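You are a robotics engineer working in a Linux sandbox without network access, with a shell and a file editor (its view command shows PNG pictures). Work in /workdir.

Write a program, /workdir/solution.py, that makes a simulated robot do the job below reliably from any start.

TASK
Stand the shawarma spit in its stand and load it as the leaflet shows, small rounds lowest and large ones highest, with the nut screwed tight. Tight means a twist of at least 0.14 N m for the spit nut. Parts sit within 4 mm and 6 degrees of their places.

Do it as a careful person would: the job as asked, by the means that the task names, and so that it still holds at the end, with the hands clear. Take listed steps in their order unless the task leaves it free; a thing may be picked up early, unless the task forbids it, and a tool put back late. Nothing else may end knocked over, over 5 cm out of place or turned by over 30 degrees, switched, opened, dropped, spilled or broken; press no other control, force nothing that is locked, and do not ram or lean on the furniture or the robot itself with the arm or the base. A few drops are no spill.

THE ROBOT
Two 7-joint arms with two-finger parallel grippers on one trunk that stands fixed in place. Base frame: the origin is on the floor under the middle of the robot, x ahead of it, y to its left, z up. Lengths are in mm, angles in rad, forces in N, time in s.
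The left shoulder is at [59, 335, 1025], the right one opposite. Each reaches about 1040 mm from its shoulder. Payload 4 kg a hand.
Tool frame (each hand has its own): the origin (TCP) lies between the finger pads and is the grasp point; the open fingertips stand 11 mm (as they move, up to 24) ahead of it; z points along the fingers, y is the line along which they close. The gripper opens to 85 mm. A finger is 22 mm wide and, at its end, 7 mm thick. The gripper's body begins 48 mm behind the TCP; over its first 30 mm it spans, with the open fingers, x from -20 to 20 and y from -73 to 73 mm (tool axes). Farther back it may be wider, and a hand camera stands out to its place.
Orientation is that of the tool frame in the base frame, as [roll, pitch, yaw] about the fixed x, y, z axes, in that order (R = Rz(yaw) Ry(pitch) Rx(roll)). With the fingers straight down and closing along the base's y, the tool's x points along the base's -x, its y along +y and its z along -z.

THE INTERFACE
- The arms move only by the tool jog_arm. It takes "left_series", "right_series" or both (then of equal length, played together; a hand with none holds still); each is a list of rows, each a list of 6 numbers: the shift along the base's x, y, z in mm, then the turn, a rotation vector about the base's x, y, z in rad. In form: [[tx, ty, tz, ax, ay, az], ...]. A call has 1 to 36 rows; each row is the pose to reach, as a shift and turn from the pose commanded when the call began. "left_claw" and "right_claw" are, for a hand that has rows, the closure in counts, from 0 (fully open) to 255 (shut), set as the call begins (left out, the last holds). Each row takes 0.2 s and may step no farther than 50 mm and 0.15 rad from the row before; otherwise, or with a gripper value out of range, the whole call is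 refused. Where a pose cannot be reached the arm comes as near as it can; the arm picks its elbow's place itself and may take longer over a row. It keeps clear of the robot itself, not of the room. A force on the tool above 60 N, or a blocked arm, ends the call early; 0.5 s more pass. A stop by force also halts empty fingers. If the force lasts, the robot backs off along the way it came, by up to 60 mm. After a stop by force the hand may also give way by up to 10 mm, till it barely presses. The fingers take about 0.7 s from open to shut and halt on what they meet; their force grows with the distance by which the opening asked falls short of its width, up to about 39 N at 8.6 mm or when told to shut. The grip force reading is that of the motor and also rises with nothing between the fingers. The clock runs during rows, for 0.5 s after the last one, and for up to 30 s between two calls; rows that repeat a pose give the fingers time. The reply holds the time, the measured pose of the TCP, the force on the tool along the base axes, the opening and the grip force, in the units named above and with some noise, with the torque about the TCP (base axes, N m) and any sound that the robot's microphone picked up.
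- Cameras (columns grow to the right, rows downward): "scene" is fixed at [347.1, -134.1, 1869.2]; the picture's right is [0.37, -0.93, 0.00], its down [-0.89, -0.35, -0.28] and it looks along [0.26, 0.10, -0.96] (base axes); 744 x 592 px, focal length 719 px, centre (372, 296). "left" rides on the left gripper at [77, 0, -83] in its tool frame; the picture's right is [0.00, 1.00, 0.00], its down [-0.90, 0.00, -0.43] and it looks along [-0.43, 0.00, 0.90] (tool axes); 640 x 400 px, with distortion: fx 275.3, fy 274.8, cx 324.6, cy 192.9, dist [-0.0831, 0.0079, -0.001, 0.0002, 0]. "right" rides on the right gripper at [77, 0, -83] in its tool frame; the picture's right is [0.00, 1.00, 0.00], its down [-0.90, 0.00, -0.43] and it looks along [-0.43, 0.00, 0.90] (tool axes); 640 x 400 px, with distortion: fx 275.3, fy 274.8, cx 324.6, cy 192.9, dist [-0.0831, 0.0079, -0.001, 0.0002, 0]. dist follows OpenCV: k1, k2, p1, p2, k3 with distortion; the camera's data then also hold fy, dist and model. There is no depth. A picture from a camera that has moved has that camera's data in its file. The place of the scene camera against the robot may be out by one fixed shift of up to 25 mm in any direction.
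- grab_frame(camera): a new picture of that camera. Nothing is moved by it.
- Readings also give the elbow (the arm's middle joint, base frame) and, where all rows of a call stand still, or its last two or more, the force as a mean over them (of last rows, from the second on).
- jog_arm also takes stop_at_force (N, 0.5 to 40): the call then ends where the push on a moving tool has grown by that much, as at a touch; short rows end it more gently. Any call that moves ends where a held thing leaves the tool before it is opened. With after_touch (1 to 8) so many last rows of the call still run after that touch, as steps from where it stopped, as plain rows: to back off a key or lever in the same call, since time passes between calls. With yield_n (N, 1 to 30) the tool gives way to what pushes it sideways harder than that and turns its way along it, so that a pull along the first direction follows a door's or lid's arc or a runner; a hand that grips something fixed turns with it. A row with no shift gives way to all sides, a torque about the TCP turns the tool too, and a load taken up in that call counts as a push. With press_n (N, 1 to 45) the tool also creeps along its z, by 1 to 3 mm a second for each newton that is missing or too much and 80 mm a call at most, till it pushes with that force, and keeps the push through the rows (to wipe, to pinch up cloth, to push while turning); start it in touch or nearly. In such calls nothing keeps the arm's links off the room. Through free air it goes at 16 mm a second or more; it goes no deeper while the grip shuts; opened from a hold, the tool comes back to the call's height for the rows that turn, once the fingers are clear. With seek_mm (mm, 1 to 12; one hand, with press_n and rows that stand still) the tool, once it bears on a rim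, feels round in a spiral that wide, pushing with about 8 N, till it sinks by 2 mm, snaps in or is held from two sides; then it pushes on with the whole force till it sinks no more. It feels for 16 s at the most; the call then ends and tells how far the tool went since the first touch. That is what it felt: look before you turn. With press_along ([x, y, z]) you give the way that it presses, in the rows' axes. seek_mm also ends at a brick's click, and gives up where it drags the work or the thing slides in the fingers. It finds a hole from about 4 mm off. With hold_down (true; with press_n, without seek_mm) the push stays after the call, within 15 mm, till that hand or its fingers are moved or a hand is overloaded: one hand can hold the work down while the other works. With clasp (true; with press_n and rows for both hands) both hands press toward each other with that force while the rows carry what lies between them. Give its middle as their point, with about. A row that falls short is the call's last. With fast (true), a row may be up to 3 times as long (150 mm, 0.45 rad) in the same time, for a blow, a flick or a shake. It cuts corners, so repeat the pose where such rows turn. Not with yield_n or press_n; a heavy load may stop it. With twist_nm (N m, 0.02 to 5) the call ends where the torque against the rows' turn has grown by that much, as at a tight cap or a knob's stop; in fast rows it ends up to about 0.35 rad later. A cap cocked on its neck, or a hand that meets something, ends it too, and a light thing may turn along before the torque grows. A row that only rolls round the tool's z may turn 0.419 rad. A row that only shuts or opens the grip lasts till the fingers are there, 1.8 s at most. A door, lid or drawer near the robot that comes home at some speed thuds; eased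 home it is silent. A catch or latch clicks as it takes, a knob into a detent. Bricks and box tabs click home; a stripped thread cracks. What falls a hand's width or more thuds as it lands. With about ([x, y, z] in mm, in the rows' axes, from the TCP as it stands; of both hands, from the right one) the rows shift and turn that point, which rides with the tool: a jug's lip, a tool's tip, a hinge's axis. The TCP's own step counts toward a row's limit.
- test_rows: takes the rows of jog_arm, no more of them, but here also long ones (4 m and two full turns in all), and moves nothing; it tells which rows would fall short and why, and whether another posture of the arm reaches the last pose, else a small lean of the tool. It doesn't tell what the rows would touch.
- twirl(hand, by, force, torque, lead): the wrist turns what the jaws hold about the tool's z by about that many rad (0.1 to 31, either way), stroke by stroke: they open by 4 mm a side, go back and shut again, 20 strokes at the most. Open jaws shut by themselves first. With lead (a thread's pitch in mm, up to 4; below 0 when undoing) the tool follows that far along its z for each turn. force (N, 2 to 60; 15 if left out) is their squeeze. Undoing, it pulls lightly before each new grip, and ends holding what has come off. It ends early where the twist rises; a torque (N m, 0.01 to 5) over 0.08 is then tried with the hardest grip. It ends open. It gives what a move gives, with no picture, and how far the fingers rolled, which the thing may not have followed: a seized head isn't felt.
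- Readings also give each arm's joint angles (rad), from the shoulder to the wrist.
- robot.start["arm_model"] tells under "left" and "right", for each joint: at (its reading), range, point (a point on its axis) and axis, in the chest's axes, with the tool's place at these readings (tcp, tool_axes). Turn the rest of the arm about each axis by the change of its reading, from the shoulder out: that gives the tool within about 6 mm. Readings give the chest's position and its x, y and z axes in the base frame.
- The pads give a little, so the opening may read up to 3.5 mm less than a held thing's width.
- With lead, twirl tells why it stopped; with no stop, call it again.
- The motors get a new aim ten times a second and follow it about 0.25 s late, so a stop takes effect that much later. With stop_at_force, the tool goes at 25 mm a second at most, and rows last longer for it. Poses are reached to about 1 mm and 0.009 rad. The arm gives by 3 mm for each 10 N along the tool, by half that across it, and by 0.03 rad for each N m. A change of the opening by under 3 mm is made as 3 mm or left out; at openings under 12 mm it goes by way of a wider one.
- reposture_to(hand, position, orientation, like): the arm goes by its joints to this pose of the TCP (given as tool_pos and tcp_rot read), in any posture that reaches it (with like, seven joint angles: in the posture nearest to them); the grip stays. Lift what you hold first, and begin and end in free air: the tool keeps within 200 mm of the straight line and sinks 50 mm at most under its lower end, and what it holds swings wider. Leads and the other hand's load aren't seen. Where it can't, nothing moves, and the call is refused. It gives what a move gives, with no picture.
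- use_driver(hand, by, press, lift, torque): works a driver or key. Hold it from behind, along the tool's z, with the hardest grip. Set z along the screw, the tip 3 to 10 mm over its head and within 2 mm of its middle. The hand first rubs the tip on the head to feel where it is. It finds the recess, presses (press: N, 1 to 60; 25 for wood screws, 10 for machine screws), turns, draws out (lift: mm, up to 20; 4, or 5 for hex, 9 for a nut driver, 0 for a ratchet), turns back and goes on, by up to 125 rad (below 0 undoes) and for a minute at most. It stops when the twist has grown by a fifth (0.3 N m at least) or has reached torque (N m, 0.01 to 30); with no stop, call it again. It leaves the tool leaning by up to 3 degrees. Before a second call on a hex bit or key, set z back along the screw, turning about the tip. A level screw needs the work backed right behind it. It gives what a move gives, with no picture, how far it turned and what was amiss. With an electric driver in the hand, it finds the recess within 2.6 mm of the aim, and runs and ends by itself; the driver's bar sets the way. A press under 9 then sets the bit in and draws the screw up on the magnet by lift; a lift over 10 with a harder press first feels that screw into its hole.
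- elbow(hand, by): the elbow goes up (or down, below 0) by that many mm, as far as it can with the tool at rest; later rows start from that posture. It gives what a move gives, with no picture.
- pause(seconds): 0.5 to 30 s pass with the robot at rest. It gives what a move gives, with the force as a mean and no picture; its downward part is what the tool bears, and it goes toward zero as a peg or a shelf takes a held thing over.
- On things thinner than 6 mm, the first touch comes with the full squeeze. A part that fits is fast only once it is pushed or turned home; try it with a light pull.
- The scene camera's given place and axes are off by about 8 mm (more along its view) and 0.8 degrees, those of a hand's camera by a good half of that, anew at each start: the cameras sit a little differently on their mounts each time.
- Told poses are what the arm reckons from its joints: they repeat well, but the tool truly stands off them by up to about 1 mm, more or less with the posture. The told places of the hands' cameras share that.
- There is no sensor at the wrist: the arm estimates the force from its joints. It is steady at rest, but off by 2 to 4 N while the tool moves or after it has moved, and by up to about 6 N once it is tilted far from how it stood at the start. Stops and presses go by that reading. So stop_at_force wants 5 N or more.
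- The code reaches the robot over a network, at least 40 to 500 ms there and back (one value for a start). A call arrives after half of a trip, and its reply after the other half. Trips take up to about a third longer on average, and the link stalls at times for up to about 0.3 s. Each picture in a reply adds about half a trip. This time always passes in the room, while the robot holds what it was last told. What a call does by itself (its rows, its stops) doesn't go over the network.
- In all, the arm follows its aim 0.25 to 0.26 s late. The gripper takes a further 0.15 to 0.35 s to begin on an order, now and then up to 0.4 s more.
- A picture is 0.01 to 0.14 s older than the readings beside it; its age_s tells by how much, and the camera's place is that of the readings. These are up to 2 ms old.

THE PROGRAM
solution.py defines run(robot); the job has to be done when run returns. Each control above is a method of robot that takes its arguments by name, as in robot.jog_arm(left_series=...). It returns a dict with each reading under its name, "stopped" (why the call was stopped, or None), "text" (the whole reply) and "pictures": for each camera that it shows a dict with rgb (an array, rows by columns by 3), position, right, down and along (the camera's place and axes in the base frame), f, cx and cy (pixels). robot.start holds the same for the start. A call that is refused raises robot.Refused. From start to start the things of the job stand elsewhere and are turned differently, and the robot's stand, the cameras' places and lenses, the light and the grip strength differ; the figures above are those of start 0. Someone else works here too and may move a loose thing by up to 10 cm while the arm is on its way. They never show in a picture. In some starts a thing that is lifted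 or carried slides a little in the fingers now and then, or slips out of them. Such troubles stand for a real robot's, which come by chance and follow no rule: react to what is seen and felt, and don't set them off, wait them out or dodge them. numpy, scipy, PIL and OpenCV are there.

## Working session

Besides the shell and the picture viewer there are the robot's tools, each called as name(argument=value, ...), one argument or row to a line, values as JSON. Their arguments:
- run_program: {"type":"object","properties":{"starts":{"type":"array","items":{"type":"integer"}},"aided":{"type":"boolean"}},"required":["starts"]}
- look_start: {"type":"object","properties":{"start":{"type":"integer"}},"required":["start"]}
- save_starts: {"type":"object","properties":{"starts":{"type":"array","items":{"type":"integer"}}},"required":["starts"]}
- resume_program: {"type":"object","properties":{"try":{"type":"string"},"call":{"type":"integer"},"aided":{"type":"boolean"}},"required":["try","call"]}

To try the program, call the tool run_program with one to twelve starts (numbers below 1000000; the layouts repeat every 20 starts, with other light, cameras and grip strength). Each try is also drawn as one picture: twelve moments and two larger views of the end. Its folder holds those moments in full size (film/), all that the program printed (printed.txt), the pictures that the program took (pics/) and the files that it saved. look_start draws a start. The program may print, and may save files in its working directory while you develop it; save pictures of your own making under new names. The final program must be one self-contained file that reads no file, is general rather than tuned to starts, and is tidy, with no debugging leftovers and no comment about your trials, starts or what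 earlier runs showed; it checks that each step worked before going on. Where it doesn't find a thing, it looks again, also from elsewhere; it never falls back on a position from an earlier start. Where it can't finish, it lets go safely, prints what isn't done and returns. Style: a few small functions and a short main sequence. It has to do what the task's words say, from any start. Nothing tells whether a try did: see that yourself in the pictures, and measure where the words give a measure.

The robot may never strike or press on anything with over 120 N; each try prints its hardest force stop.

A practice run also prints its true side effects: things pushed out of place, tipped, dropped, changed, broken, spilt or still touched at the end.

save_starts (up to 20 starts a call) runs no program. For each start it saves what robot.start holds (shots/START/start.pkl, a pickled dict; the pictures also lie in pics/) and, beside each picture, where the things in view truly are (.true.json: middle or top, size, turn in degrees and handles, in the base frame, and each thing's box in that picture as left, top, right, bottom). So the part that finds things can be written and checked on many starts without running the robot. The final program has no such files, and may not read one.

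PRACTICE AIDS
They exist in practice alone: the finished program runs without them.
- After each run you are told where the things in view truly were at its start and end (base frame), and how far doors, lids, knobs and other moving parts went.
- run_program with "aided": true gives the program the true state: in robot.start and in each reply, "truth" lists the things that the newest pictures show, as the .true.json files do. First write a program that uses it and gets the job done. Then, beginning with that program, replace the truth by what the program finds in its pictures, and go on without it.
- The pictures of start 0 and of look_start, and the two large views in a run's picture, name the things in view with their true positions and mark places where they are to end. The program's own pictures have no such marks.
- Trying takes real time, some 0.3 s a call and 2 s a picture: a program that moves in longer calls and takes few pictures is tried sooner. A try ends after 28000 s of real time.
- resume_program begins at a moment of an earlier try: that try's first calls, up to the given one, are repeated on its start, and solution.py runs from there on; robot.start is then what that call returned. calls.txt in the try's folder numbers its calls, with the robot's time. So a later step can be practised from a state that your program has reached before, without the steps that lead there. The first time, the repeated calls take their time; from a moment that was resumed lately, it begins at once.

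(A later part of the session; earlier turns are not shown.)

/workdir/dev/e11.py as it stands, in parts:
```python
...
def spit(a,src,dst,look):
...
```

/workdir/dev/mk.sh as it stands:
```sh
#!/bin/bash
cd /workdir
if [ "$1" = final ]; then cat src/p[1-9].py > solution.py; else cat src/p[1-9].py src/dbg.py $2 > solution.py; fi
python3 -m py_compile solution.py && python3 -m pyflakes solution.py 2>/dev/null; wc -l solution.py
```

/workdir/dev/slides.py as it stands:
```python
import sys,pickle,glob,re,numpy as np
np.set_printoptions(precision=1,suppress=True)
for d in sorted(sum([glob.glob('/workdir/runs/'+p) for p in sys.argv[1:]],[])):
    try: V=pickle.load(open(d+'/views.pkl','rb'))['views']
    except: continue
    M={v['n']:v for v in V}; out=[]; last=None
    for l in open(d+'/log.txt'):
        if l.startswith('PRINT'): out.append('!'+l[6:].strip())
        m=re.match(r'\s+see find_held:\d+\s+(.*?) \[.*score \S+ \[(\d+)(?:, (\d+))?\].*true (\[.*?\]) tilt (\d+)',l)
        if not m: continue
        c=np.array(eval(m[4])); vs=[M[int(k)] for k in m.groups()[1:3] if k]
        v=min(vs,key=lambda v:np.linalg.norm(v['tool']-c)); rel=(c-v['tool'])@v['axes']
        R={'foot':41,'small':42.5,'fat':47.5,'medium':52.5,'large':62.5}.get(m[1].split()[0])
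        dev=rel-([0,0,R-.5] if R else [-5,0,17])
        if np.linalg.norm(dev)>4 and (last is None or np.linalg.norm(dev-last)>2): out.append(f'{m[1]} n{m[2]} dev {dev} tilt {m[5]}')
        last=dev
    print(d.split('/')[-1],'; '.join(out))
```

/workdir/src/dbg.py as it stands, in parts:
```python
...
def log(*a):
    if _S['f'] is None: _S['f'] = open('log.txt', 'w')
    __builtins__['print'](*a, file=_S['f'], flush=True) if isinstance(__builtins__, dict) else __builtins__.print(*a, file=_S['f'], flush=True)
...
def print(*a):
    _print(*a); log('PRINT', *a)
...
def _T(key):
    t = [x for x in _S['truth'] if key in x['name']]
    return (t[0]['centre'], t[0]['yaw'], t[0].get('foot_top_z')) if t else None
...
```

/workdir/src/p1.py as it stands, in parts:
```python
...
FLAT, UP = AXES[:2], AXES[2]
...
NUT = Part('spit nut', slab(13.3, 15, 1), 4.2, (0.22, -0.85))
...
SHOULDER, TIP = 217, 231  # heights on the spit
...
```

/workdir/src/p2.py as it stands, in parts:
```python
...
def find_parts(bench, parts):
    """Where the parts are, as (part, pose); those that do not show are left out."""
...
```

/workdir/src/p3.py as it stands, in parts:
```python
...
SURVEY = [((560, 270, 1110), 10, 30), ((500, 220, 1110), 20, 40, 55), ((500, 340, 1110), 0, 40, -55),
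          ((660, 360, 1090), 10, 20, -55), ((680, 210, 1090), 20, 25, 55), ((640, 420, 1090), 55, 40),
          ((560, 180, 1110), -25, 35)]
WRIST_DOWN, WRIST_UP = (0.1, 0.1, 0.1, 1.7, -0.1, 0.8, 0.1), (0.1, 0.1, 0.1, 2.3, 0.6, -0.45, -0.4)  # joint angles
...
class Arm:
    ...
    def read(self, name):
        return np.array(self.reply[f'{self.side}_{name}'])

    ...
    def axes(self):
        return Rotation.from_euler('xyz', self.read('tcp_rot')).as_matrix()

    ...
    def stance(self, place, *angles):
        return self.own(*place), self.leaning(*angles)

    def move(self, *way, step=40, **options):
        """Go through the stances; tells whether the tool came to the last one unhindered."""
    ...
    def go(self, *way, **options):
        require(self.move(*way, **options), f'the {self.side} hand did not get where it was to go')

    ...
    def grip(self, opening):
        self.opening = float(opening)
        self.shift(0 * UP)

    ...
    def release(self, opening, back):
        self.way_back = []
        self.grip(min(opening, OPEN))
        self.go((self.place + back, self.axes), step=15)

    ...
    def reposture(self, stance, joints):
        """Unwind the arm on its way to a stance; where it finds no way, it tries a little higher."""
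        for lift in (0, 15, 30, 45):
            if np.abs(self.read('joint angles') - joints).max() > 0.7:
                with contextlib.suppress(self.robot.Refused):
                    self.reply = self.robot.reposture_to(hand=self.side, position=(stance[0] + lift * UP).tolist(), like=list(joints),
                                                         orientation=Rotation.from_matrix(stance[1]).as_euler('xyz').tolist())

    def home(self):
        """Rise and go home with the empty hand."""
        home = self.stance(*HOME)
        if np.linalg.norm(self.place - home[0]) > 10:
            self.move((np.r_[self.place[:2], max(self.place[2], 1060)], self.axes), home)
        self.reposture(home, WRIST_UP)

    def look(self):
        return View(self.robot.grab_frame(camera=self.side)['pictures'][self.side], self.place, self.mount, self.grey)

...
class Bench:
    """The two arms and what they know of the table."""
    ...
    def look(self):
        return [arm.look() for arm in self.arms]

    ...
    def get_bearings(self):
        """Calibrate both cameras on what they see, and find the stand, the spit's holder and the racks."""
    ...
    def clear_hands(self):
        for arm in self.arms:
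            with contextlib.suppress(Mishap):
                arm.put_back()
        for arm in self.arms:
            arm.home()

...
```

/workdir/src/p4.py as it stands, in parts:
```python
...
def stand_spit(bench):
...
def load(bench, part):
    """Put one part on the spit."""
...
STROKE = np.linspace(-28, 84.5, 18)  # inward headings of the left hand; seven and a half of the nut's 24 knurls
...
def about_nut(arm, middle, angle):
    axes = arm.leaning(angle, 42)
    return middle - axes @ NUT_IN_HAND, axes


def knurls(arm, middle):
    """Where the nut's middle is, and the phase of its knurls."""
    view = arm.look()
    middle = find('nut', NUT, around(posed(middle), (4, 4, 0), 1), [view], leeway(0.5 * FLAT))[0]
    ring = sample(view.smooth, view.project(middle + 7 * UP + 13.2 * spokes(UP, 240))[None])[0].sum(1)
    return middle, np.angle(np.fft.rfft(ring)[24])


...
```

```bash
cd /workdir; python3 dev/slides.py '021*'; grep -h "twist" runs/021_start*/log.txt | awk '{print $2}' | tr '\n' ' ' | fold -w 200; for d in runs/021*; do echo $d $(grep -c twist $d/log.txt) $(grep -c "see find_held:" $d/log.txt) $(grep -c REFUSED $d/log.txt); done
```

```text
021_start0 foot plate n70 dev [0.3 0.4 4.6] tilt 0; small round n96 dev [-0.5  0.1  7.7] tilt 1; fat round n234 dev [1.8 0.6 5. ] tilt 1; tomato n345 dev [ 3.1  0.4 -4.5] tilt 0
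021_start1 foot plate n69 dev [ 1.4 -0.3  8.5] tilt 0; medium round n189 dev [0.1 0.6 5.3] tilt 0; fat round n234 dev [ 0.4 -0.   6.4] tilt 1; !the tomato slipped out of the fingers; top collar n413 dev [-3.6 -1.2  1.6] tilt 1
021_start10 foot plate n68 dev [-0.1 -0.   8.1] tilt 0; small round n114 dev [ 1.3 -0.  10. ] tilt 1; fat round n137 dev [1.  0.1 4.4] tilt 0; fat round n231 dev [ 2.8 -0.3  9.2] tilt 1; top collar n362 dev [-2.   0.2  3.9] tilt 0
021_start4 foot plate n68 dev [ 0.8 -0.4  7.3] tilt 1; small round n115 dev [1.9 0.7 8.4] tilt 0; tomato n344 dev [ 2.4  0.5 -5.6] tilt 1
021_start5 foot plate n70 dev [ 2.5  0.7 10.6] tilt 0; small round n94 dev [ 0.5 -1.   4.6] tilt 1; small round n117 dev [2.9 0.5 8.8] tilt 1; fat round n139 dev [ 0.9 -0.1  6.7] tilt 1; medium round n188 dev [2.3 0.8 7. ] tilt 0; medium round n210 dev [ 1.2 -0.2  4.3] tilt 0; large round n257 dev [1.  0.4 3.9] tilt 1; tomato n347 dev [ 2.1 -0.5 -4.8] tilt 0
021_start6 small round n93 dev [ 0.8 -0.   7. ] tilt 1; small round n116 dev [ 2.9 -1.   7.8] tilt 1; fat round n138 dev [-4.  -0.9  6.8] tilt 1; medium round n162 dev [ 1.7 -0.2  4. ] tilt 0; medium round n185 dev [-2.1 -0.7  4.1] tilt 0; fat round n229 dev [1.8 0.6 6.1] tilt 1; tomato n341 dev [ 3.5 -1.2 -2.1] tilt 0
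021_start7 foot plate n70 dev [0.4 0.3 6.4] tilt 0; medium round n166 dev [3.1 0.8 2.9] tilt 0; fat round n233 dev [ 1.6 -0.8  4.4] tilt 1; tomato n345 dev [ 3.6  0.2 -3.4] tilt 0
021_start8 foot plate n71 dev [-1.   0.6  6.7] tilt 0; small round n95 dev [1.8 0.2 6.3] tilt 0; fat round n143 dev [0.3 0.7 4.3] tilt 0; medium round n168 dev [2.6 1.3 3.4] tilt 1; medium round n191 dev [-0.3  1.   3.9] tilt 0; fat round n236 dev [ 1.2 -0.3  6.4] tilt 0; !the onion half slipped out of the fingers; tomato n391 dev [ 3.8  0.5 -5. ] tilt 0
-0.03 0.0 0.02 0.03 -0.07 0.0 0.1 0.0 0.0 0.0 0.06 0.0 -0.01 -0.01 0.02 -0.07 -0.02 0.01 0.22 0.2 0.31 0.29 0.34 0.04 0.0 -0.03 -0.13 0.01 0.06 -0.09 -0.14 -0.04 -0.06 0.03 0.15 0.04 -0.03 -0.05 0.08 
0.07 0.14 -0.05 0.05 0.01 0.44 0.29 0.37 0.49 0.31 0.47 0.37 0.08 0.03 -0.03 0.02 0.11 -0.05 0.05 0.02 -0.01 -0.02 -0.05 0.02 0.03 0.13 0.03 -0.08 -0.08 -0.02 -0.01 -0.03 0.21 0.17 0.1 0.12 0.07 0.11 
0.29 -0.08 -0.01 0.09 0.04 0.0 0.01 0.06 0.05 -0.01 -0.02 0.01 -0.01 0.06 0.02 -0.17 -0.02 -0.01 0.17 0.07 0.03 0.11 0.13 0.16 0.06 0.16 0.13 0.07 0.01 0.08 0.14 0.13 0.13 0.2 0.06 0.16 0.1 0.23 0.03 
0.04 0.01 0.21 -0.09 -0.01 -0.02 -0.01 0.0 0.0 -0.06 -0.04 0.16 -0.03 -0.03 0.07 0.03 0.05 -0.02 0.17 -0.02 0.14 0.13 0.23 0.16 0.37 -0.02 -0.07 -0.01 -0.09 -0.09 -0.06 -0.01 -0.07 0.03 -0.02 -0.01 -0
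.07 0.03 -0.14 0.04 -0.02 0.04 -0.21 -0.05 0.21 0.25 0.25 0.27 0.01 0.11 0.15 -0.01 0.14 0.02 -0.26 0.0 0.02 0.01 0.07 -0.06 0.1 0.04 -0.33 -0.02 0.01 0.14 0.05 -0.13 0.09 -0.12 0.11 0.3 0.07 0.14 0.0
9 0.1 -0.05 0.14 0.12 0.13 0.41 0.12 -0.03 0.1 0.01 -0.07 -0.04 0.12 -0.07 0.22 0.25 0.02 0.12 -0.04 0.17 0.1 -0.07 0.12 0.02 -0.19 0.1 0.31 0.1 0.1 0.14 0.08 0.06 0.03 0.24 0.16 -0.02 0.06 0.02 0.19 
0.13 0.07 0.09 0.15 0.05 -0.01 0.1 0.11 0.14 0.17 0.22 0.15 runs/021_start0 25 15 0
runs/021_start1 26 15 0
runs/021_start10 27 15 0
runs/021_start4 37 16 0
runs/021_start5 26 16 0
runs/021_start6 26 15 0
runs/021_start7 30 15 0
runs/021_start8 45 17 0
```

View /workdir/runs/021_start8/film.png

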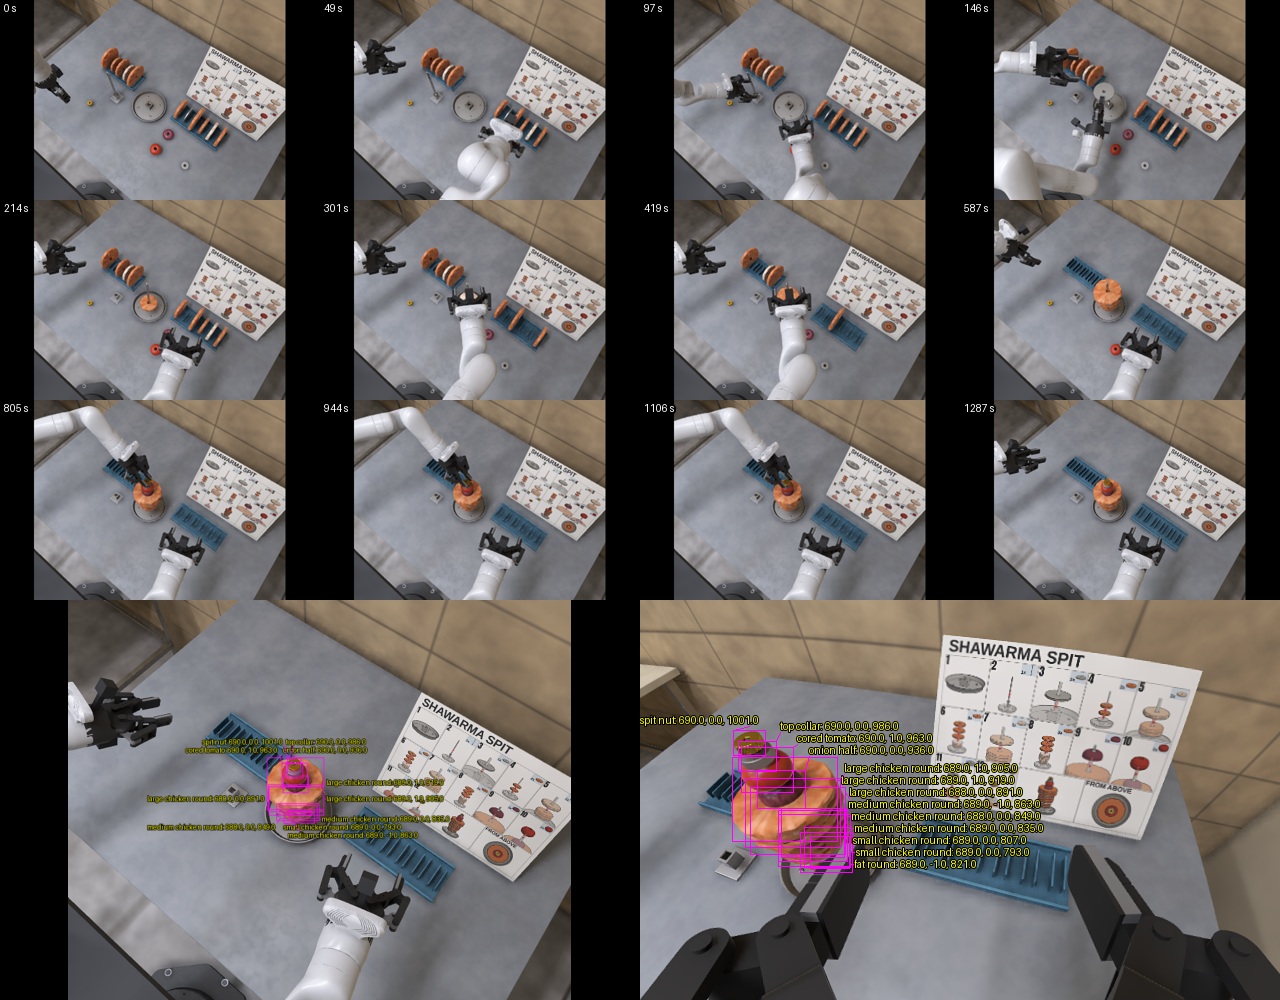

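```bash
cd /workdir && for s in 0 1 4 5 6 7 8 10; do echo "== $s $(grep stroke runs/021_start$s/log.txt | sed -n 2p | sed 's/.* w //; s/ q.*//')"; grep twist runs/021_start$s/log.txt | tail -n +17 | head -14 | sed 's/     twist //; s/\], /] /g; s/None//; s/(\[[0-9. ,-]*, \([0-9.]*\)\]/\1/g' | awk '{printf "%s|%s|%s  ", $1,$2,$3}'; echo; done; tail -22 runs/021_start8/log.txt | cut -c1-200; cat dev/n5.py; cat runs/021_start8/printed.txt
```

```text
== 0 27.2 39.1
-0.02|1002.0|99.0,  0.01|1002.0|-14.0,  0.22|1002.0|-126.0,  0.2|1001.0|-154.0,  0.31|1001.0|-154.0,  0.29|1001.0|-154.0,  0.34|1001.0|-154.0,  0.04|1001.0|-154.0,  0.0|1001.0|-154.0,  
== 1 28.0 33.8
-0.05|1002.0|114.0,  0.05|1002.0|2.0,  0.01|1002.0|-111.0,  0.44|1001.0|-137.0,  0.29|1001.0|-137.0,  0.37|1001.0|-137.0,  0.49|1001.0|-137.0,  0.31|1001.0|-137.0,  0.47|1001.0|-137.0,  0.37|1001.0|-137.0,  
== 4 27.2 19.3
-0.01|1002.0|136.0,  0.17|1002.0|24.0,  0.07|1002.0|-87.0,  0.03|1001.0|-124.0,  0.11|1001.0|-124.0,  0.13|1001.0|-124.0,  0.16|1001.0|-124.0,  0.06|1001.0|-124.0,  0.16|1001.0|-124.0,  0.13|1001.0|-124.0,  0.07|1001.0|-124.0,  0.01|1001.0|-124.0,  0.08|1001.0|-124.0,  0.14|1001.0|-124.0,  
== 5 28.0 33.9
0.03|1002.0|141.0,  0.05|1002.0|30.0,  -0.02|1002.0|-82.0,  0.17|1001.0|-123.0,  -0.02|1001.0|-123.0,  0.14|1001.0|-123.0,  0.13|1001.0|-123.0,  0.23|1001.0|-123.0,  0.16|1001.0|-123.0,  0.37|1001.0|-123.0,  
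== 6 28.0 29.3
0.04|1002.0|137.0,  -0.21|1002.0|25.0,  -0.05|1002.0|-87.0,  0.21|1001.0|-123.0,  0.25|1001.0|-123.0,  0.25|1001.0|-123.0,  0.27|1001.0|-123.0,  0.01|1001.0|-123.0,  0.11|1001.0|-123.0,  0.15|1001.0|-123.0,  
== 7 27.3 26.6
-0.13|1002.0|158.0,  0.09|1002.0|46.0,  -0.12|1002.0|-66.0,  0.11|1001.0|-100.0,  0.3|1001.0|-100.0,  0.07|1001.0|-100.0,  0.14|1001.0|-100.0,  0.09|1001.0|-100.0,  0.1|1001.0|-100.0,  -0.05|1001.0|-100.0,  0.14|1001.0|-100.0,  0.12|1001.0|-100.0,  0.13|1001.0|-100.0,  0.41|1001.0|-100.0,  
== 8 27.6 25.6
0.12|1002.0|165.0,  0.02|1002.0|53.0,  -0.19|1002.0|-58.0,  0.1|1001.0|-90.0,  0.31|1001.0|-90.0,  0.1|1001.0|-90.0,  0.1|1001.0|-90.0,  0.14|1001.0|-90.0,  0.08|1001.0|-90.0,  0.06|1001.0|-90.0,  0.03|1001.0|-90.0,  0.24|1001.0|-90.0,  0.16|1001.0|-90.0,  -0.02|1001.0|-90.0,  
== 10 27.5 25.7
-0.08|1002.0|111.0,  -0.02|1002.0|2.0,  -0.01|1002.0|-111.0,  -0.03|1001.0|-144.0,  0.21|1001.0|-144.0,  0.17|1001.0|-144.0,  0.1|1001.0|-144.0,  0.12|1001.0|-144.0,  0.07|1001.0|-144.0,  0.11|1001.0|-144.0,  0.29|1001.0|-144.0,  
 682 1257.1 jog stroke:830             l [ 682.9   -2.8 1020.1] F [-4.  2. -4.] w 38.4 0.0 q [ 1.1  0.9  0.7  1.   0.1  1.1 -1.2] 
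     twist 0.17 ([690.0, 0.0, 1001.0], -89.0, [994.0, 1009.0]) ([690.0, 0.0, 877.0], -93.0, [746.0, 1008.0])
     see knurls:815         spit nut [ 689.1   -0.3 1000.5] [0. 0. 1.] score 0.65 [683] 0.0s true [690.0, 0.0, 1001.0] tilt 0 err [-0.9 -0.3 -0.5]
     phase -18
 684 1258.4 jog stroke:822             l [ 683.2   -3.2 1020. ] F [-3.  1. -4.] w 27.1 25.8 q [ 1.1  0.9  0.7  1.   0.1  1.1 -1.2] 
 685 1262.4 jog stroke:825             l [ 688.7    8.1 1019.1] F [ 1.  1. -0.] w 27.6 25.1 q [-0.1  1.  -0.8  0.9  0.   1.1  1.1] 
 686 1263.5 jog stroke:827             l [ 687.5    7.4 1019.1] F [ 1.  1. -0.] w 37.5 0.1 q [-0.1  1.  -0.8  0.9  0.   1.1  1.1] 
 687 1267.7 jog stroke:830             l [ 683.1   -2.2 1019.4] F [-5.  2. -2.] w 37.5 0.0 q [ 1.1  0.9  0.7  1.   0.1  1.1 -1.2] 
     twist 0.22 ([690.0, 0.0, 1001.0], -90.0, [994.0, 1009.0]) ([690.0, 0.0, 877.0], -93.0, [746.0, 1008.0])
     see knurls:815         spit nut [ 689.    -0.3 1000.5] [0. 0. 1.] score 0.69 [688] 0.0s true [690.0, 0.0, 1001.0] tilt 0 err [-1.  -0.3 -0.5]
     phase -12
 689 1269.0 jog stroke:822             l [ 683.4   -2.7 1019.4] F [-4.  2. -1.] w 27.1 26.1 q [ 1.1  0.9  0.7  1.   0.1  1.1 -1.2] 
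 690 1272.9 jog stroke:825             l [ 688.8    6.9 1019.4] F [ 3.  1. -2.] w 27.6 25.4 q [-0.1  1.  -0.8  0.9 -0.   1.1  1.1] 
 691 1274.1 jog stroke:827             l [ 688.1    7.5 1019.5] F [ 2.  1. -2.] w 37.5 0.1 q [-0.1  1.  -0.8  0.9 -0.   1.1  1.1] 
 692 1278.1 jog stroke:830             l [ 683.    -3.4 1019.4] F [-5.  1. -2.] w 37.5 0.1 q [ 1.1  0.9  0.8  1.   0.1  1.1 -1.2] 
     twist 0.15 ([690.0, 0.0, 1001.0], -90.0, [994.0, 1009.0]) ([690.0, 0.0, 877.0], -93.0, [746.0, 1008.0])
     see knurls:815         spit nut [ 689.1   -0.2 1000.5] [0. 0. 1.] score 0.69 [693] 0.0s true [690.0, 0.0, 1001.0] tilt 0 err [-0.9 -0.2 -0.5]
     phase -19
 694 1279.4 jog tighten:854            l [ 682.4   -3.5 1019.3] F [-4.  2. -2.] w 44.9 0.1 q [ 1.1  0.9  0.8  1.   0.1  1.1 -1.2] 
 695 1280.7 jog tighten:854            l [ 682.7   -3.2 1069.5] F [-4.  3. -2.] w 44.9 0.0 q [ 1.   0.9  0.7  0.8  0.1  1.2 -1.1] 
 696 1283.6 jog home:568               l [ 580.1  269.8 1080.4] F [-3.  3. -2.] w 44.9 0.1 q [ 1.   0.1  1.2  2.3  0.9 -0.6 -0.8] 
 697 1287.2 rep reposture:561          l [ 580.2  270.1 1080.1] F [-4.  4. -3.] w 44.9 0.0 q [ 0.1  0.1  0.2  2.3  0.7 -0.5 -0.5] 

def _run0(robot):
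    bench = Bench(robot)
    bench.get_bearings()
    bench.found = find_parts(bench, [NUT])
    stand_spit(bench)
    bench.top = bench.spit[0, 2] + 215
    load(bench, NUT)
    tighten(bench)
    bench.clear_hands()
the onion half slipped out of the fingers
```

```bash
cd /workdir && python3 - <<'E'
import pickle,glob,numpy as np,re
for d in sorted(glob.glob('runs/021*')+glob.glob('runs/020*')):
    V=pickle.load(open(d+'/views.pkl','rb'))['views']
    ys=[]
    for v in V:
        if v['where'].startswith(('knurls','find_held','thread','load')):
            t=[x for x in v['truth'] if 'nut' in x['name']]
            if t and t[0]['centre'][2]>990: ys.append((v['where'][:6],t[0]['centre'][2],t[0]['yaw']))
    k=[y for y in ys if y[0]=='knurls']
    u=np.array([y[2] for y in k]); dd=-((-np.diff(u)+60)%360-60)
    g=[float(l.split(' w ')[1].split()[1]) for l in open(d+'/log.txt') if 'stroke' in l and ' w ' in l][1]
    print(d,ys[0],k[0],k[-1],'total',dd.sum(),'grip',g)
print(V[-1]['truth'][-1])
E
```

```text
runs/020_start2 ('thread', 1028.0, -123.0) ('knurls', 1007.0, -123.0) ('knurls', 1001.0, -124.0) total -2161.0 grip 41.4
runs/020_start9 ('thread', 1028.0, -130.0) ('knurls', 1008.0, -130.0) ('knurls', 1001.0, -133.0) total -2163.0 grip 22.9
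runs/021_start0 ('thread', 1027.0, -151.0) ('knurls', 1007.0, -151.0) ('knurls', 1001.0, -154.0) total -2163.0 grip 39.1
runs/021_start1 ('thread', 1028.0, -134.0) ('knurls', 1007.0, -134.0) ('knurls', 1001.0, -137.0) total -2163.0 grip 33.8
runs/021_start10 ('thread', 1027.0, -141.0) ('knurls', 1007.0, -142.0) ('knurls', 1001.0, -144.0) total -2162.0 grip 25.7
runs/021_start4 ('thread', 1027.0, -122.0) ('knurls', 1007.0, -120.0) ('knurls', 1001.0, -124.0) total -2164.0 grip 19.3
runs/021_start5 ('thread', 1027.0, -105.0) ('knurls', 1007.0, -109.0) ('knurls', 1001.0, -123.0) total -2174.0 grip 33.9
runs/021_start6 ('thread', 1028.0, -106.0) ('knurls', 1007.0, -111.0) ('knurls', 1001.0, -123.0) total -2172.0 grip 29.3
runs/021_start7 ('thread', 1027.0, -97.0) ('knurls', 1007.0, -97.0) ('knurls', 1001.0, -100.0) total -2163.0 grip 26.6
runs/021_start8 ('thread', 1028.0, -87.0) ('knurls', 1007.0, -86.0) ('knurls', 1001.0, -90.0) total -2164.0 grip 25.6
{'name': 'spit nut', 'centre': [690.0, 0.0, 1001.0], 'size': [27.0, 27.0, 15.0], 'yaw': -90.0, 'tilt': 0, 'foot_top_z': [994.0, 1009.0]}
```

```bash
cd /workdir && cat > dev/n6.py <<'E'

def _ang(arm):
    z = arm.axes[:, 2]; return -np.degrees(np.arctan2(z[1], z[0]))
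def _run0(robot):
    bench = Bench(robot)
    bench.get_bearings()
    bench.found = find_parts(bench, [NUT])
    stand_spit(bench)
    bench.top = bench.spit[0, 2] + 215
    load(bench, NUT)
    arm, middle, lowest = bench.left, bench.spit[0] + TIP * UP, bench.spit[0, 2] + SHOULDER + NUT.height / 2
    for each in bench.arms:
        each.home()
    arm.reposture(arm.stance(*SURVEY[0]), WRIST_DOWN)
    arm.opening = 45
    arm.go(about_nut(arm, middle + 50 * UP, 28))
    middle, _ = knurls(arm, middle)
    arm.go(about_nut(arm, middle, 28), step=10, stop_at_force=10)
    arm.go(*[about_nut(arm, middle, angle) for angle in STROKE[8::-1]])
    log('MIDDLE', middle.tolist(), lowest)
    TS = (0.1, 0.14, 0.18, 0.22, 0.28, 0.36)
    for i in range(48):
        seq = lambda a, b, n: [about_nut(arm, middle, x) for x in np.linspace(a, b, n + 1)[1:]]
        if i < 21:
            arm.grip(0); arm.go(*seq(-28, 45, 11)); arm.grip(38)
            middle[2] = max(lowest, middle[2] - 0.28)
        else:
            arm.go(*seq(40, 45, 2))
        arm.go(*seq(45, 52, 3))
        arm.grip(0); m0 = arm.read('moment')
        ok = arm.move(*seq(52, 84, 12), twist_nm=TS[i % 6])
        m1 = arm.read('moment'); txt = arm.reply['stopped']; a = _ang(arm)
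        arm.grip(38); m2 = arm.read('moment')
        arm.look()
        log('TEST', i, TS[i % 6], ok, round(a, 1), m0, m1, m2, txt, _T('nut'))
        arm.go(*(seq(a, -28, 17) if i < 20 else seq(a, 40, 8)))
    arm.release(45, 50 * UP)
    bench.clear_hands()
E
dev/mk.sh dev dev/n6.py
```

```text
993 solution.py
```

run_program(
  starts=[4,8],
  aided=true,
)

```text
start 4: the program crashed; ended at 153 s after 73 calls; force stops 0; side effects: none; picture: runs/022_start4/film.png
truly, at the start (base frame, mm): shawarma spit middle [625.0, 170.0, 877.0], turned -90.0 degrees; foot plate middle [760.0, -194.0, 787.0], turned 90.0 degrees; small chicken round middle [760.0, 286.0, 789.0], turned 90.0 degrees; small chicken round middle [760.0, -286.0, 789.0], turned 90.0 degrees; fat round middle [760.0, 194.0, 794.0], turned 90.0 degrees; medium chicken round middle [760.0, 240.0, 799.0], turned -180.0 degrees; medium chicken round middle [760.0, -148.0, 799.0], turned -180.0 degrees; medium chicken round middle [760.0, -378.0, 799.0], turned -180.0 degrees; fat round middle [760.0, -332.0, 794.0], turned 90.0 degrees; large chicken round middle [760.0, 332.0, 809.0], turned 90.0 degrees; large chicken round middle [760.0, 148.0, 809.0], turned 90.0 degrees; large chicken round middle [760.0, -240.0, 809.0], turned 90.0 degrees; onion half middle [543.0, -149.0, 750.0], turned -74.0 degrees; cored tomato middle [647.0, -270.0, 757.0], turned -98.0 degrees; top collar middle [640.0, -368.0, 746.0], turned -53.0 degrees; spit nut middle [637.0, 279.0, 747.0], turned -97.0 degrees
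truly, at the end (base frame, mm): shawarma spit middle [691.0, 0.0, 877.0], turned -90.0 degrees; foot plate middle [760.0, -194.0, 787.0], turned 90.0 degrees; small chicken round middle [760.0, 286.0, 789.0], turned 90.0 degrees; small chicken round middle [760.0, -286.0, 789.0], turned 90.0 degrees; fat round middle [760.0, 194.0, 794.0], turned 90.0 degrees; medium chicken round middle [760.0, 240.0, 799.0], turned -180.0 degrees; medium chicken round middle [760.0, -148.0, 799.0], turned -180.0 degrees; medium chicken round middle [760.0, -378.0, 799.0], turned -180.0 degrees; fat round middle [760.0, -332.0, 794.0], turned 90.0 degrees; large chicken round middle [760.0, 332.0, 809.0], turned 90.0 degrees; large chicken round middle [760.0, 148.0, 809.0], turned 90.0 degrees; large chicken round middle [760.0, -240.0, 809.0], turned 90.0 degrees; onion half middle [543.0, -149.0, 750.0], turned -74.0 degrees; cored tomato middle [647.0, -270.0, 757.0], turned -98.0 degrees; top collar middle [640.0, -368.0, 746.0], turned -53.0 degrees; spit nut middle [691.0, 0.0, 1008.0], turned -127.0 degrees
Traceback (most recent call last):
  File "solution.py", line 954, in run
    try: _run0(_Spy(robot))
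         ~~~~~^^^^^^^^^^^^^
  File "solution.py", line 965, in _run0
    load(bench, NUT)
    ~~~~^^^^^^^^^^^^
  File "solution.py", line 795, in load
    lay(bench, arm, part, thread(bench, arm, part, held))
                          ~~~~~~^^^^^^^^^^^^^^^^^^^^^^^^
  File "solution.py", line 769, in thread
    arm.go((over, axes), (np.r_[beside[:2], over[2]], axes), step=15)
    ~~~~~~^^^^^^^^^^^^^^^^^^^^^^^^^^^^^^^^^^^^^^^^^^^^^^^^^^^^^^^^^^^
  File "solution.py", line 519, in go
    require(self.move(*way, **options), f'the {self.side} hand did not get where it was to go')
    ~~~~~~~^^^^^^^^^^^^^^^^^^^^^^^^^^^^^^^^^^^^^^^^^^^^^^^^^^^^^^^^^^^^^^^^^^^^^^^^^^^^^^^^^^^^
  File "solution.py", line 24, in require
    raise Mishap(complaint)
<run_path>.Mishap: the left hand did not get where it was to go

start 8: the program crashed; ended at 147 s after 76 calls; force stops 0; side effects: none; picture: runs/022_start8/film.png
truly, at the start (base frame, mm): shawarma spit middle [625.0, 170.0, 877.0], turned -90.0 degrees; foot plate middle [760.0, -194.0, 787.0], turned 90.0 degrees; small chicken round middle [760.0, 286.0, 789.0], turned 90.0 degrees; small chicken round middle [760.0, -286.0, 789.0], turned 90.0 degrees; fat round middle [760.0, 194.0, 794.0], turned 90.0 degrees; medium chicken round middle [760.0, 240.0, 799.0], turned 180.0 degrees; medium chicken round middle [760.0, -148.0, 799.0], turned 180.0 degrees; medium chicken round middle [760.0, -378.0, 799.0], turned 180.0 degrees; fat round middle [760.0, -332.0, 794.0], turned 90.0 degrees; large chicken round middle [760.0, 332.0, 809.0], turned 90.0 degrees; large chicken round middle [760.0, 148.0, 809.0], turned 90.0 degrees; large chicken round middle [760.0, -240.0, 809.0], turned 90.0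 degrees; onion half middle [631.0, -171.0, 750.0], turned -71.0 degrees; cored tomato middle [532.0, -168.0, 757.0], turned -81.0 degrees; top collar middle [558.0, -323.0, 746.0], turned -127.0 degrees; spit nut middle [511.0, 256.0, 747.0], turned -62.0 degrees
truly, at the end (base frame, mm): shawarma spit middle [691.0, 1.0, 877.0], turned -90.0 degrees; foot plate middle [760.0, -194.0, 787.0], turned 90.0 degrees; small chicken round middle [760.0, -286.0, 789.0], turned 90.0 degrees; fat round middle [760.0, 194.0, 794.0], turned 90.0 degrees; medium chicken round middle [760.0, 240.0, 799.0], turned 180.0 degrees; medium chicken round middle [760.0, -148.0, 799.0], turned 180.0 degrees; medium chicken round middle [760.0, -378.0, 799.0], turned 180.0 degrees; fat round middle [760.0, -332.0, 794.0], turned 90.0 degrees; large chicken round middle [760.0, 332.0, 809.0], turned 90.0 degrees; large chicken round middle [760.0, 148.0, 809.0], turned 90.0 degrees; large chicken round middle [760.0, -240.0, 809.0], turned 90.0 degrees; onion half middle [631.0, -171.0, 750.0], turned -71.0 degrees; cored tomato middle [532.0, -168.0, 757.0], turned -81.0 degrees; top collar middle [558.0, -323.0, 746.0], turned -127.0 degrees; spit nut middle [691.0, 2.0, 1008.0], turned -93.0 degrees
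Traceback (most recent call last):
  File "solution.py", line 954, in run
    try: _run0(_Spy(robot))
         ~~~~~^^^^^^^^^^^^^
  File "solution.py", line 965, in _run0
    load(bench, NUT)
    ~~~~^^^^^^^^^^^^
  File "solution.py", line 795, in load
    lay(bench, arm, part, thread(bench, arm, part, held))
                          ~~~~~~^^^^^^^^^^^^^^^^^^^^^^^^
  File "solution.py", line 769, in thread
    arm.go((over, axes), (np.r_[beside[:2], over[2]], axes), step=15)
    ~~~~~~^^^^^^^^^^^^^^^^^^^^^^^^^^^^^^^^^^^^^^^^^^^^^^^^^^^^^^^^^^^
  File "solution.py", line 519, in go
    require(self.move(*way, **options), f'the {self.side} hand did not get where it was to go')
    ~~~~~~~^^^^^^^^^^^^^^^^^^^^^^^^^^^^^^^^^^^^^^^^^^^^^^^^^^^^^^^^^^^^^^^^^^^^^^^^^^^^^^^^^^^^
  File "solution.py", line 24, in require
    raise Mishap(complaint)
<run_path>.Mishap: the left hand did not get where it was to go
```

```bash
cd /workdir && for s in 4 8; do grep -v "^ *File\|^  *[~^a-z(]" runs/022_start$s/log.txt | tail -12 | cut -c1-220; grep "see find_held" runs/022_start$s/log.txt | tail -1; echo; done; for s in 0 1 4 5 6 7 8 10; do echo == $s; awk '/see find_held.*spit nut/{f=1} f{print} /lay/{if(f)exit}' runs/021_start$s/log.txt | cut -c1-190; done
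```

```text
  63  139.7 jog bring:741              l [630.9 283.  814.9] F [ 0. -2. -0.] w 27.6 19.6 q [ 0.   0.7  0.2  2.   1.1 -0.6 -0.6] 
  64  141.2 jog bring:748              l [631.  283.1 884.4] F [ 1. -3. -1.] w 27.6 19.9 q [-0.1  0.7  0.3  1.8  1.9 -0.9 -1. ] 
  65  143.4 jog bring:748              l [ 614.9  135.2 1065.9] F [ 1. -3. -1.] w 27.6 20.0 q [ 0.3  0.4  0.4  1.6  2.2 -0.9 -1.7] 
  66  144.7 jog bring:748              l [ 658.4   45.7 1044.9] F [ 0. -2. -2.] w 27.6 19.3 q [ 0.5  0.5  0.4  1.5  2.2 -0.8 -1.8] 
  69  146.2 jog thread:762             l [ 658.1   45.6 1035.9] F [ 0. -4. -2.] w 27.6 19.2 q [ 0.4  0.5  0.3  1.5  2.2 -0.8 -1.8] 
  70  147.4 jog thread:763             l [ 686.5    4.3 1035.8] F [ 1. -2.  0.] w 27.6 19.4 q [ 0.5  0.6  0.4  1.3  2.2 -0.8 -1.9] 
  71  149.4 jog thread:764             l [ 687.2    3.9 1025. ] F [ 1. -1.  1.] w 27.6 19.8 q [ 0.5  0.6  0.4  1.4  2.2 -0.8 -1.9] STOP stopped in row 6 (left hand): the force on the tool changed by as much as was asked;
  72  151.2 jog thread:767             l [ 686.8    4.2 1032.9] F [ 1. -2. -5.] w 27.6 19.7 q [ 0.5  0.6  0.4  1.3  2.2 -0.8 -1.9] 
  73  153.0 jog thread:769             l [ 658.8   45.5 1036.7] F [ 1. -0. -0.] w 0.0 14.7 q [ 0.5  0.5  0.4  1.5  2.2 -0.8 -1.8] STOP stopped in row 5 (left hand): the held thing left the tool; the commanded pose is now
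Traceback (most recent call last):
<run_path>.Mishap: the left hand did not get where it was to go

     see find_held:437      spit nut [ 661.6   41.2 1036. ] [ 0.06 -0.09  0.99] score 0.28 [67, 68] 0.1s true [662.0, 40.0, 1027.0] tilt 0 err [-0.4  1.2  9. ]

  66  133.3 jog bring:748              l [503.4 260.  883. ] F [-0.  2. -5.] w 27.1 26.2 q [-0.   0.5  0.3  2.2  1.7 -0.9 -0.7] 
  67  135.7 jog bring:748              l [ 615.9  135.8 1064.8] F [-4.  2. -3.] w 27.1 25.7 q [ 0.3  0.4  0.4  1.6  2.2 -0.9 -1.7] 
  68  137.6 jog bring:748              l [ 658.1   46.6 1045.7] F [ 0.  2. -5.] w 27.1 26.2 q [ 0.5  0.5  0.4  1.5  2.2 -0.8 -1.8] 
  71  139.4 jog thread:762             l [ 658.    44.9 1035.2] F [-1.  0. -4.] w 27.1 25.5 q [ 0.5  0.5  0.3  1.5  2.2 -0.8 -1.8] 
  72  140.6 jog thread:763             l [ 686.8    5.8 1035. ] F [-2.  2. -2.] w 27.1 25.6 q [ 0.5  0.6  0.4  1.3  2.2 -0.8 -1.9] 
  73  141.3 jog thread:763             l [ 685.8    5.5 1035.5] F [-2.  2. -2.] w 27.1 25.8 q [ 0.5  0.6  0.4  1.3  2.2 -0.8 -1.9] 
  74  143.1 jog thread:764             l [ 686.2    4.4 1025.2] F [-2.  2. -1.] w 27.1 25.9 q [ 0.5  0.6  0.4  1.4  2.2 -0.8 -1.9] STOP stopped in row 6 (left hand): the force on the tool changed by as much as was asked;
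  75  144.9 jog thread:767             l [ 686.5    4.5 1032.5] F [-0.  1. -4.] w 27.1 26.0 q [ 0.5  0.6  0.4  1.3  2.2 -0.8 -1.9] 
  76  146.6 jog thread:769             l [ 658.    47.6 1036.8] F [ 0.  0. -2.] w 0.0 20.7 q [ 0.5  0.5  0.4  1.5  2.2 -0.8 -1.8] STOP stopped in row 5 (left hand): the held thing left the tool; the commanded pose is now
Traceback (most recent call last):
<run_path>.Mishap: the left hand did not get where it was to go

     see find_held:437      spit nut [ 661.8   41.4 1036.3] [ 0.05 -0.07  1.  ] score 0.28 [69, 70] 0.1s true [663.0, 40.0, 1028.0] tilt 1 err [-1.2  1.4  8.3]

== 0
     see find_held:437      spit nut [ 662.6   37.8 1027. ] [-0.05  0.07  1.  ] score 0.27 [387, 388] 0.1s true [662.0, 38.0, 1027.0] tilt 1 err [ 0.6 -0.2 -0. ]
 389  801.1 jog thread:762             l [ 658.2   43.8 1043.7] F [ 1. -1.  1.] w 27.5 38.7 q [ 0.2  0.5 -0.1  1.5  2.5 -0.7 -2. ] 
 390  802.5 jog thread:763             l [ 686.3    5.7 1044.4] F [ 1.  0. -0.] w 27.5 39.5 q [ 0.3  0.6 -0.1  1.3  2.5 -0.7 -2.1] 
 391  805.1 jog thread:764             l [ 686.1    6.  1024.7] F [ 1. -1.  2.] w 27.5 38.9 q [ 0.2  0.6 -0.1  1.3  2.5 -0.7 -2.1] STOP stopped in row 8 (left hand): the force on the tool ch
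 392  806.1 jog lay:781                l [ 686.2    6.  1024.7] F [ 1. -1.  1.] w 27.5 38.4 q [ 0.2  0.6 -0.1  1.3  2.5 -0.7 -2.1] 
== 1
     see find_held:437      spit nut [ 662.3   40.3 1029.1] [0. 0. 1.] score 0.23 [435, 436] 0.1s true [662.0, 41.0, 1028.0] tilt 0 err [ 0.3 -0.7  1.1]
 437  773.1 jog thread:762             l [ 657.9   45.8 1045.7] F [ 1.  1. -1.] w 27.6 33.7 q [ 0.3  0.5  0.2  1.5  2.3 -0.8 -1.9] 
 438  774.3 jog thread:763             l [ 685.2    5.5 1047.1] F [ 2.  1. -3.] w 27.6 34.2 q [ 0.4  0.6  0.2  1.3  2.3 -0.8 -2. ] 
 439  775.0 jog thread:763             l [ 685.7    6.4 1047.3] F [ 1.  2. -3.] w 27.6 33.4 q [ 0.4  0.6  0.2  1.3  2.3 -0.8 -2. ] 
 440  777.4 jog thread:764             l [ 685.9    6.3 1026. ] F [ 2.  0. -0.] w 27.6 33.7 q [ 0.4  0.6  0.2  1.4  2.3 -0.8 -1.9] STOP stopped in row 8 (left hand): the force on the tool ch
 441  778.2 jog lay:781                l [ 685.9    6.4 1026. ] F [ 2.  0. -1.] w 27.6 33.5 q [ 0.4  0.6  0.2  1.4  2.3 -0.8 -1.9] 
== 4
     see find_held:437      spit nut [ 661.7   38.2 1035.1] [-0.05  0.09  0.99] score 0.25 [389, 390] 0.1s true [662.0, 38.0, 1027.0] tilt 0 err [-0.3  0.2  8.1]
 391  723.4 jog thread:762             l [ 656.6   44.8 1036.4] F [ 0. -1.  1.] w 27.6 19.6 q [ 0.1  0.5 -0.2  1.5  2.6 -0.7 -2.1] 
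 392  724.7 jog thread:763             l [ 686.4    5.3 1036.4] F [ 0. -1.  0.] w 27.6 19.9 q [ 0.2  0.6 -0.1  1.3  2.6 -0.7 -2.2] 
 393  725.5 jog thread:763             l [ 686.1    5.4 1036.8] F [-0. -1. -0.] w 27.6 19.9 q [ 0.2  0.6 -0.1  1.3  2.6 -0.7 -2.2] 
 394  727.5 jog thread:764             l [ 685.4    4.9 1025. ] F [-1. -0.  2.] w 27.6 19.8 q [ 0.2  0.6 -0.2  1.3  2.6 -0.7 -2.1] STOP stopped in row 6 (left hand): the force on the tool ch
 395  729.3 jog thread:767             l [ 685.4    4.5 1033.1] F [ 0. -1. -1.] w 27.6 19.4 q [ 0.2  0.6 -0.2  1.3  2.6 -0.7 -2.1] 
 396  731.0 jog thread:769             l [ 657.4   44.5 1035.8] F [-0. -2.  0.] w 27.6 20.1 q [ 0.1  0.5 -0.2  1.5  2.5 -0.7 -2.1] 
     see find_held:437      spit nut [ 662.1   37.8 1019.6] [-0.09  0.15  0.98] score 0.28 [397, 398] 0.1s true [662.0, 38.0, 1018.0] tilt 1 err [ 0.1 -0.2  1.6]
 399  732.5 jog thread:762             l [ 658.1   44.1 1043.8] F [-0. -1. -1.] w 27.6 20.1 q [ 0.1  0.5 -0.2  1.5  2.5 -0.7 -2.1] 
 400  733.8 jog thread:763             l [ 684.1    6.9 1043. ] F [ 2. -1. -0.] w 27.6 20.4 q [ 0.2  0.6 -0.2  1.3  2.6 -0.7 -2.2] 
 401  736.2 jog thread:764             l [ 684.7    6.8 1025.1] F [ 0. -3. -1.] w 27.6 19.9 q [ 0.2  0.6 -0.2  1.4  2.6 -0.6 -2.1] STOP stopped in row 8 (left hand): the force on the tool ch
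 402  737.1 jog lay:781                l [ 683.8    6.9 1025.1] F [ 0. -2.  2.] w 27.6 19.9 q [ 0.2  0.6 -0.2  1.4  2.6 -0.7 -2.1] 
== 5
     see find_held:437      spit nut [ 664.1   38.3 1023.4] [ 0.06 -0.09  0.99] score 0.26 [399, 400] 0.1s true [664.0, 38.0, 1027.0] tilt 0 err [ 0.1  0.3 -3.6]
 401  705.3 jog thread:762             l [ 659.7   45.  1049.3] F [ 1. -0. -2.] w 27.7 32.0 q [-0.4  0.9 -1.5  1.4  0.9  0.8 -0. ] 
 402  706.5 jog thread:763             l [ 687.2    6.3 1048. ] F [ 2.  1. -2.] w 27.7 31.9 q [-0.3  1.  -1.4  1.3  1.   0.9  0. ] 
 403  708.9 jog thread:764             l [ 686.7    6.6 1026. ] F [ 1.  0. -0.] w 27.7 32.4 q [-0.3  1.  -1.4  1.3  1.   0.8 -0. ] STOP stopped in row 8 (left hand): the force on the tool ch
 404  709.6 jog lay:781                l [ 686.6    7.  1026. ] F [ 2.  0. -6.] w 27.7 32.5 q [-0.3  1.  -1.4  1.3  1.   0.8 -0. ] 
== 6
     see find_held:437      spit nut [ 662.3   40.3 1023. ] [-0.02  0.04  1.  ] score 0.22 [383, 384] 0.1s true [662.0, 41.0, 1028.0] tilt 1 err [ 0.3 -0.7 -5. ]
 385  751.9 jog thread:762             l [ 658.2   46.  1049.9] F [ 0. -0. -1.] w 27.6 29.9 q [ 0.2  0.5 -0.1  1.4  2.5 -0.7 -2. ] 
 386  754.0 jog thread:763             l [ 685.7    4.9 1050.3] F [ 0.  1. -2.] w 27.6 30.5 q [ 0.3  0.6 -0.   1.3  2.5 -0.7 -2.1] 
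 387  756.3 jog thread:764             l [ 686.     5.  1025.1] F [0. 1. 3.] w 27.6 30.1 q [ 0.2  0.6 -0.1  1.3  2.5 -0.7 -2.1] 
 388  757.5 jog lay:781                l [ 685.9    5.1 1025.2] F [ 1.  0. -3.] w 27.6 29.5 q [ 0.3  0.6 -0.1  1.3  2.5 -0.7 -2.1] 
== 7
     see find_held:437      spit nut [ 661.9   40.1 1028.5] [ 0. -0.  1.] score 0.24 [389, 390] 0.1s true [662.0, 40.0, 1028.0] tilt 0 err [-0.1  0.1  0.5]
 391  759.8 jog thread:762             l [ 658.2   45.6 1044.1] F [-2.  3.  1.] w 28.1 26.8 q [-0.4  0.9 -1.4  1.4  0.9  0.8  0. ] 
 392  761.8 jog thread:763             l [ 687.7    4.2 1045.3] F [ 0.  0. -2.] w 28.1 26.6 q [-0.3  0.9 -1.3  1.3  0.9  0.8  0. ] 
 393  762.8 jog thread:763             l [ 686.     4.8 1044. ] F [-2.  1. -1.] w 28.1 26.9 q [-0.3  0.9 -1.3  1.3  0.9  0.8  0. ] 
 394  763.8 jog thread:763             l [ 686.7    4.6 1043.7] F [-1.  2.  1.] w 28.1 26.7 q [-0.3  0.9 -1.3  1.3  0.9  0.8  0. ] 
 395  766.3 jog thread:764             l [ 686.3    4.8 1025.2] F [-2.  0. -0.] w 28.1 27.0 q [-0.3  0.9 -1.3  1.3  0.9  0.8  0. ] STOP stopped in row 8 (left hand): the force on the tool ch
 396  767.3 jog lay:781                l [ 686.2    5.3 1025.3] F [0. 0. 2.] w 28.1 27.3 q [-0.3  1.  -1.3  1.3  0.9  0.8  0. ] 
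== 8
     see find_held:437      spit nut [ 661.9   42.1 1034. ] [ 0.03 -0.05  1.  ] score 0.24 [434, 435] 0.1s true [663.0, 40.0, 1028.0] tilt 0 err [-1.1  2.1  6. ]
 436  754.9 jog thread:762             l [ 657.4   46.3 1037.5] F [-2.  2. -3.] w 27.1 26.3 q [ 0.4  0.5  0.2  1.5  2.3 -0.8 -1.9] 
 437  756.1 jog thread:763             l [ 686.9    5.2 1037.5] F [-3.  2. -2.] w 27.1 25.6 q [ 0.4  0.6  0.2  1.3  2.3 -0.8 -2. ] 
 438  757.2 jog thread:763             l [ 685.3    5.4 1039.3] F [-2.  1. -4.] w 27.1 25.9 q [ 0.4  0.6  0.2  1.3  2.3 -0.8 -2. ] 
 439  758.0 jog thread:763             l [ 687.1    5.5 1037.1] F [-3.  1. -3.] w 27.1 25.9 q [ 0.4  0.6  0.2  1.3  2.3 -0.8 -2. ] 
 440  759.9 jog thread:764             l [ 686.5    5.4 1025. ] F [-3.  2. -2.] w 27.1 26.1 q [ 0.4  0.6  0.2  1.4  2.3 -0.8 -1.9] STOP stopped in row 7 (left hand): the force on the tool ch
 441  761.6 jog thread:767             l [ 686.4    5.3 1033. ] F [-2.  0. -3.] w 27.1 25.9 q [ 0.4  0.6  0.2  1.3  2.3 -0.8 -2. ] 
 442  763.2 jog thread:769             l [ 657.7   48.1 1038.1] F [-2. -1. -2.] w 27.1 25.7 q [ 0.4  0.5  0.2  1.5  2.2 -0.8 -1.9] 
     see find_held:437      spit nut [ 661.5   42.8 1026.1] [ 0.07 -0.1   0.99] score 0.25 [443, 444] 0.1s true [663.0, 41.0, 1021.0] tilt 0 err [-1.5  1.8  5.1]
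 445  764.3 jog thread:762             l [ 658.2   47.6 1038. ] F [-2. -0. -2.] w 27.1 25.9 q [ 0.4  0.5  0.2  1.5  2.3 -0.8 -1.9] 
 446  765.4 jog thread:763             l [ 685.4    6.3 1038. ] F [ 0.  3. -2.] w 27.1 25.9 q [ 0.5  0.6  0.3  1.3  2.3 -0.8 -2. ] 
 447  767.5 jog thread:764             l [ 685.5    6.6 1024.9] F [-1.  2. -1.] w 27.1 25.7 q [ 0.4  0.6  0.3  1.4  2.2 -0.8 -1.9] STOP stopped in row 7 (left hand): the force on the tool ch
 448  769.2 jog thread:767             l [ 684.7    5.5 1032.9] F [-1.  3. -4.] w 27.1 26.3 q [ 0.4  0.6  0.3  1.4  2.3 -0.8 -1.9] 
 449  770.8 jog thread:769             l [ 658.3   47.9 1038.6] F [ 0.  2. -3.] w 27.1 26.6 q [ 0.4  0.5  0.3  1.5  2.2 -0.8 -1.8] 
     see find_held:437      spit nut [ 662.4   42.1 1020. ] [ 0.09 -0.14  0.99] score 0.25 [450, 451] 0.1s true [663.0, 41.0, 1021.0] tilt 0 err [-0.6  1.1 -1. ]
 452  771.8 jog thread:762             l [ 658.5   47.6 1045.2] F [ 1.  3. -3.] w 27.1 25.6 q [ 0.4  0.5  0.3  1.5  2.3 -0.8 -1.9] 
 453  773.0 jog thread:763             l [ 685.9    5.  1044. ] F [-1.  2. -3.] w 27.1 25.9 q [ 0.5  0.6  0.3  1.3  2.3 -0.8 -2. ] 
 454  775.2 jog thread:764             l [ 686.2    4.6 1024.9] F [-1.  3. -1.] w 27.1 25.8 q [ 0.5  0.6  0.3  1.4  2.2 -0.8 -1.9] STOP stopped in row 8 (left hand): the force on the tool ch
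 455  776.0 jog lay:781                l [ 686.2    4.7 1024.9] F [-1.  3. -2.] w 27.1 25.6 q [ 0.5  0.6  0.3  1.4  2.2 -0.8 -1.9] 
== 10
     see find_held:437      spit nut [ 661.1   40.5 1025.9] [-0.02  0.04  1.  ] score 0.25 [385, 386] 0.1s true [660.0, 42.0, 1027.0] tilt 1 err [ 1.1 -1.5 -1.1]
 387  840.0 jog thread:762             l [ 655.8   47.  1047.1] F [-2. -0. -0.] w 27.3 26.2 q [ 0.2  0.5 -0.   1.5  2.4 -0.7 -2. ] 
 388  841.5 jog thread:763             l [ 684.5    7.1 1047.1] F [-2. -1. -0.] w 27.3 25.9 q [ 0.3  0.6  0.   1.3  2.5 -0.7 -2.1] 
 389  844.4 jog thread:764             l [ 685.5    5.7 1025.8] F [-1. -2.  0.] w 27.3 25.4 q [ 0.3  0.6  0.   1.4  2.4 -0.7 -2. ] STOP stopped in row 8 (left hand): the force on the tool ch
 390  845.5 jog lay:781                l [ 685.     6.6 1025.5] F [-2. -2. -2.] w 27.3 25.9 q [ 0.3  0.6  0.   1.4  2.4 -0.7 -2. ] 
```

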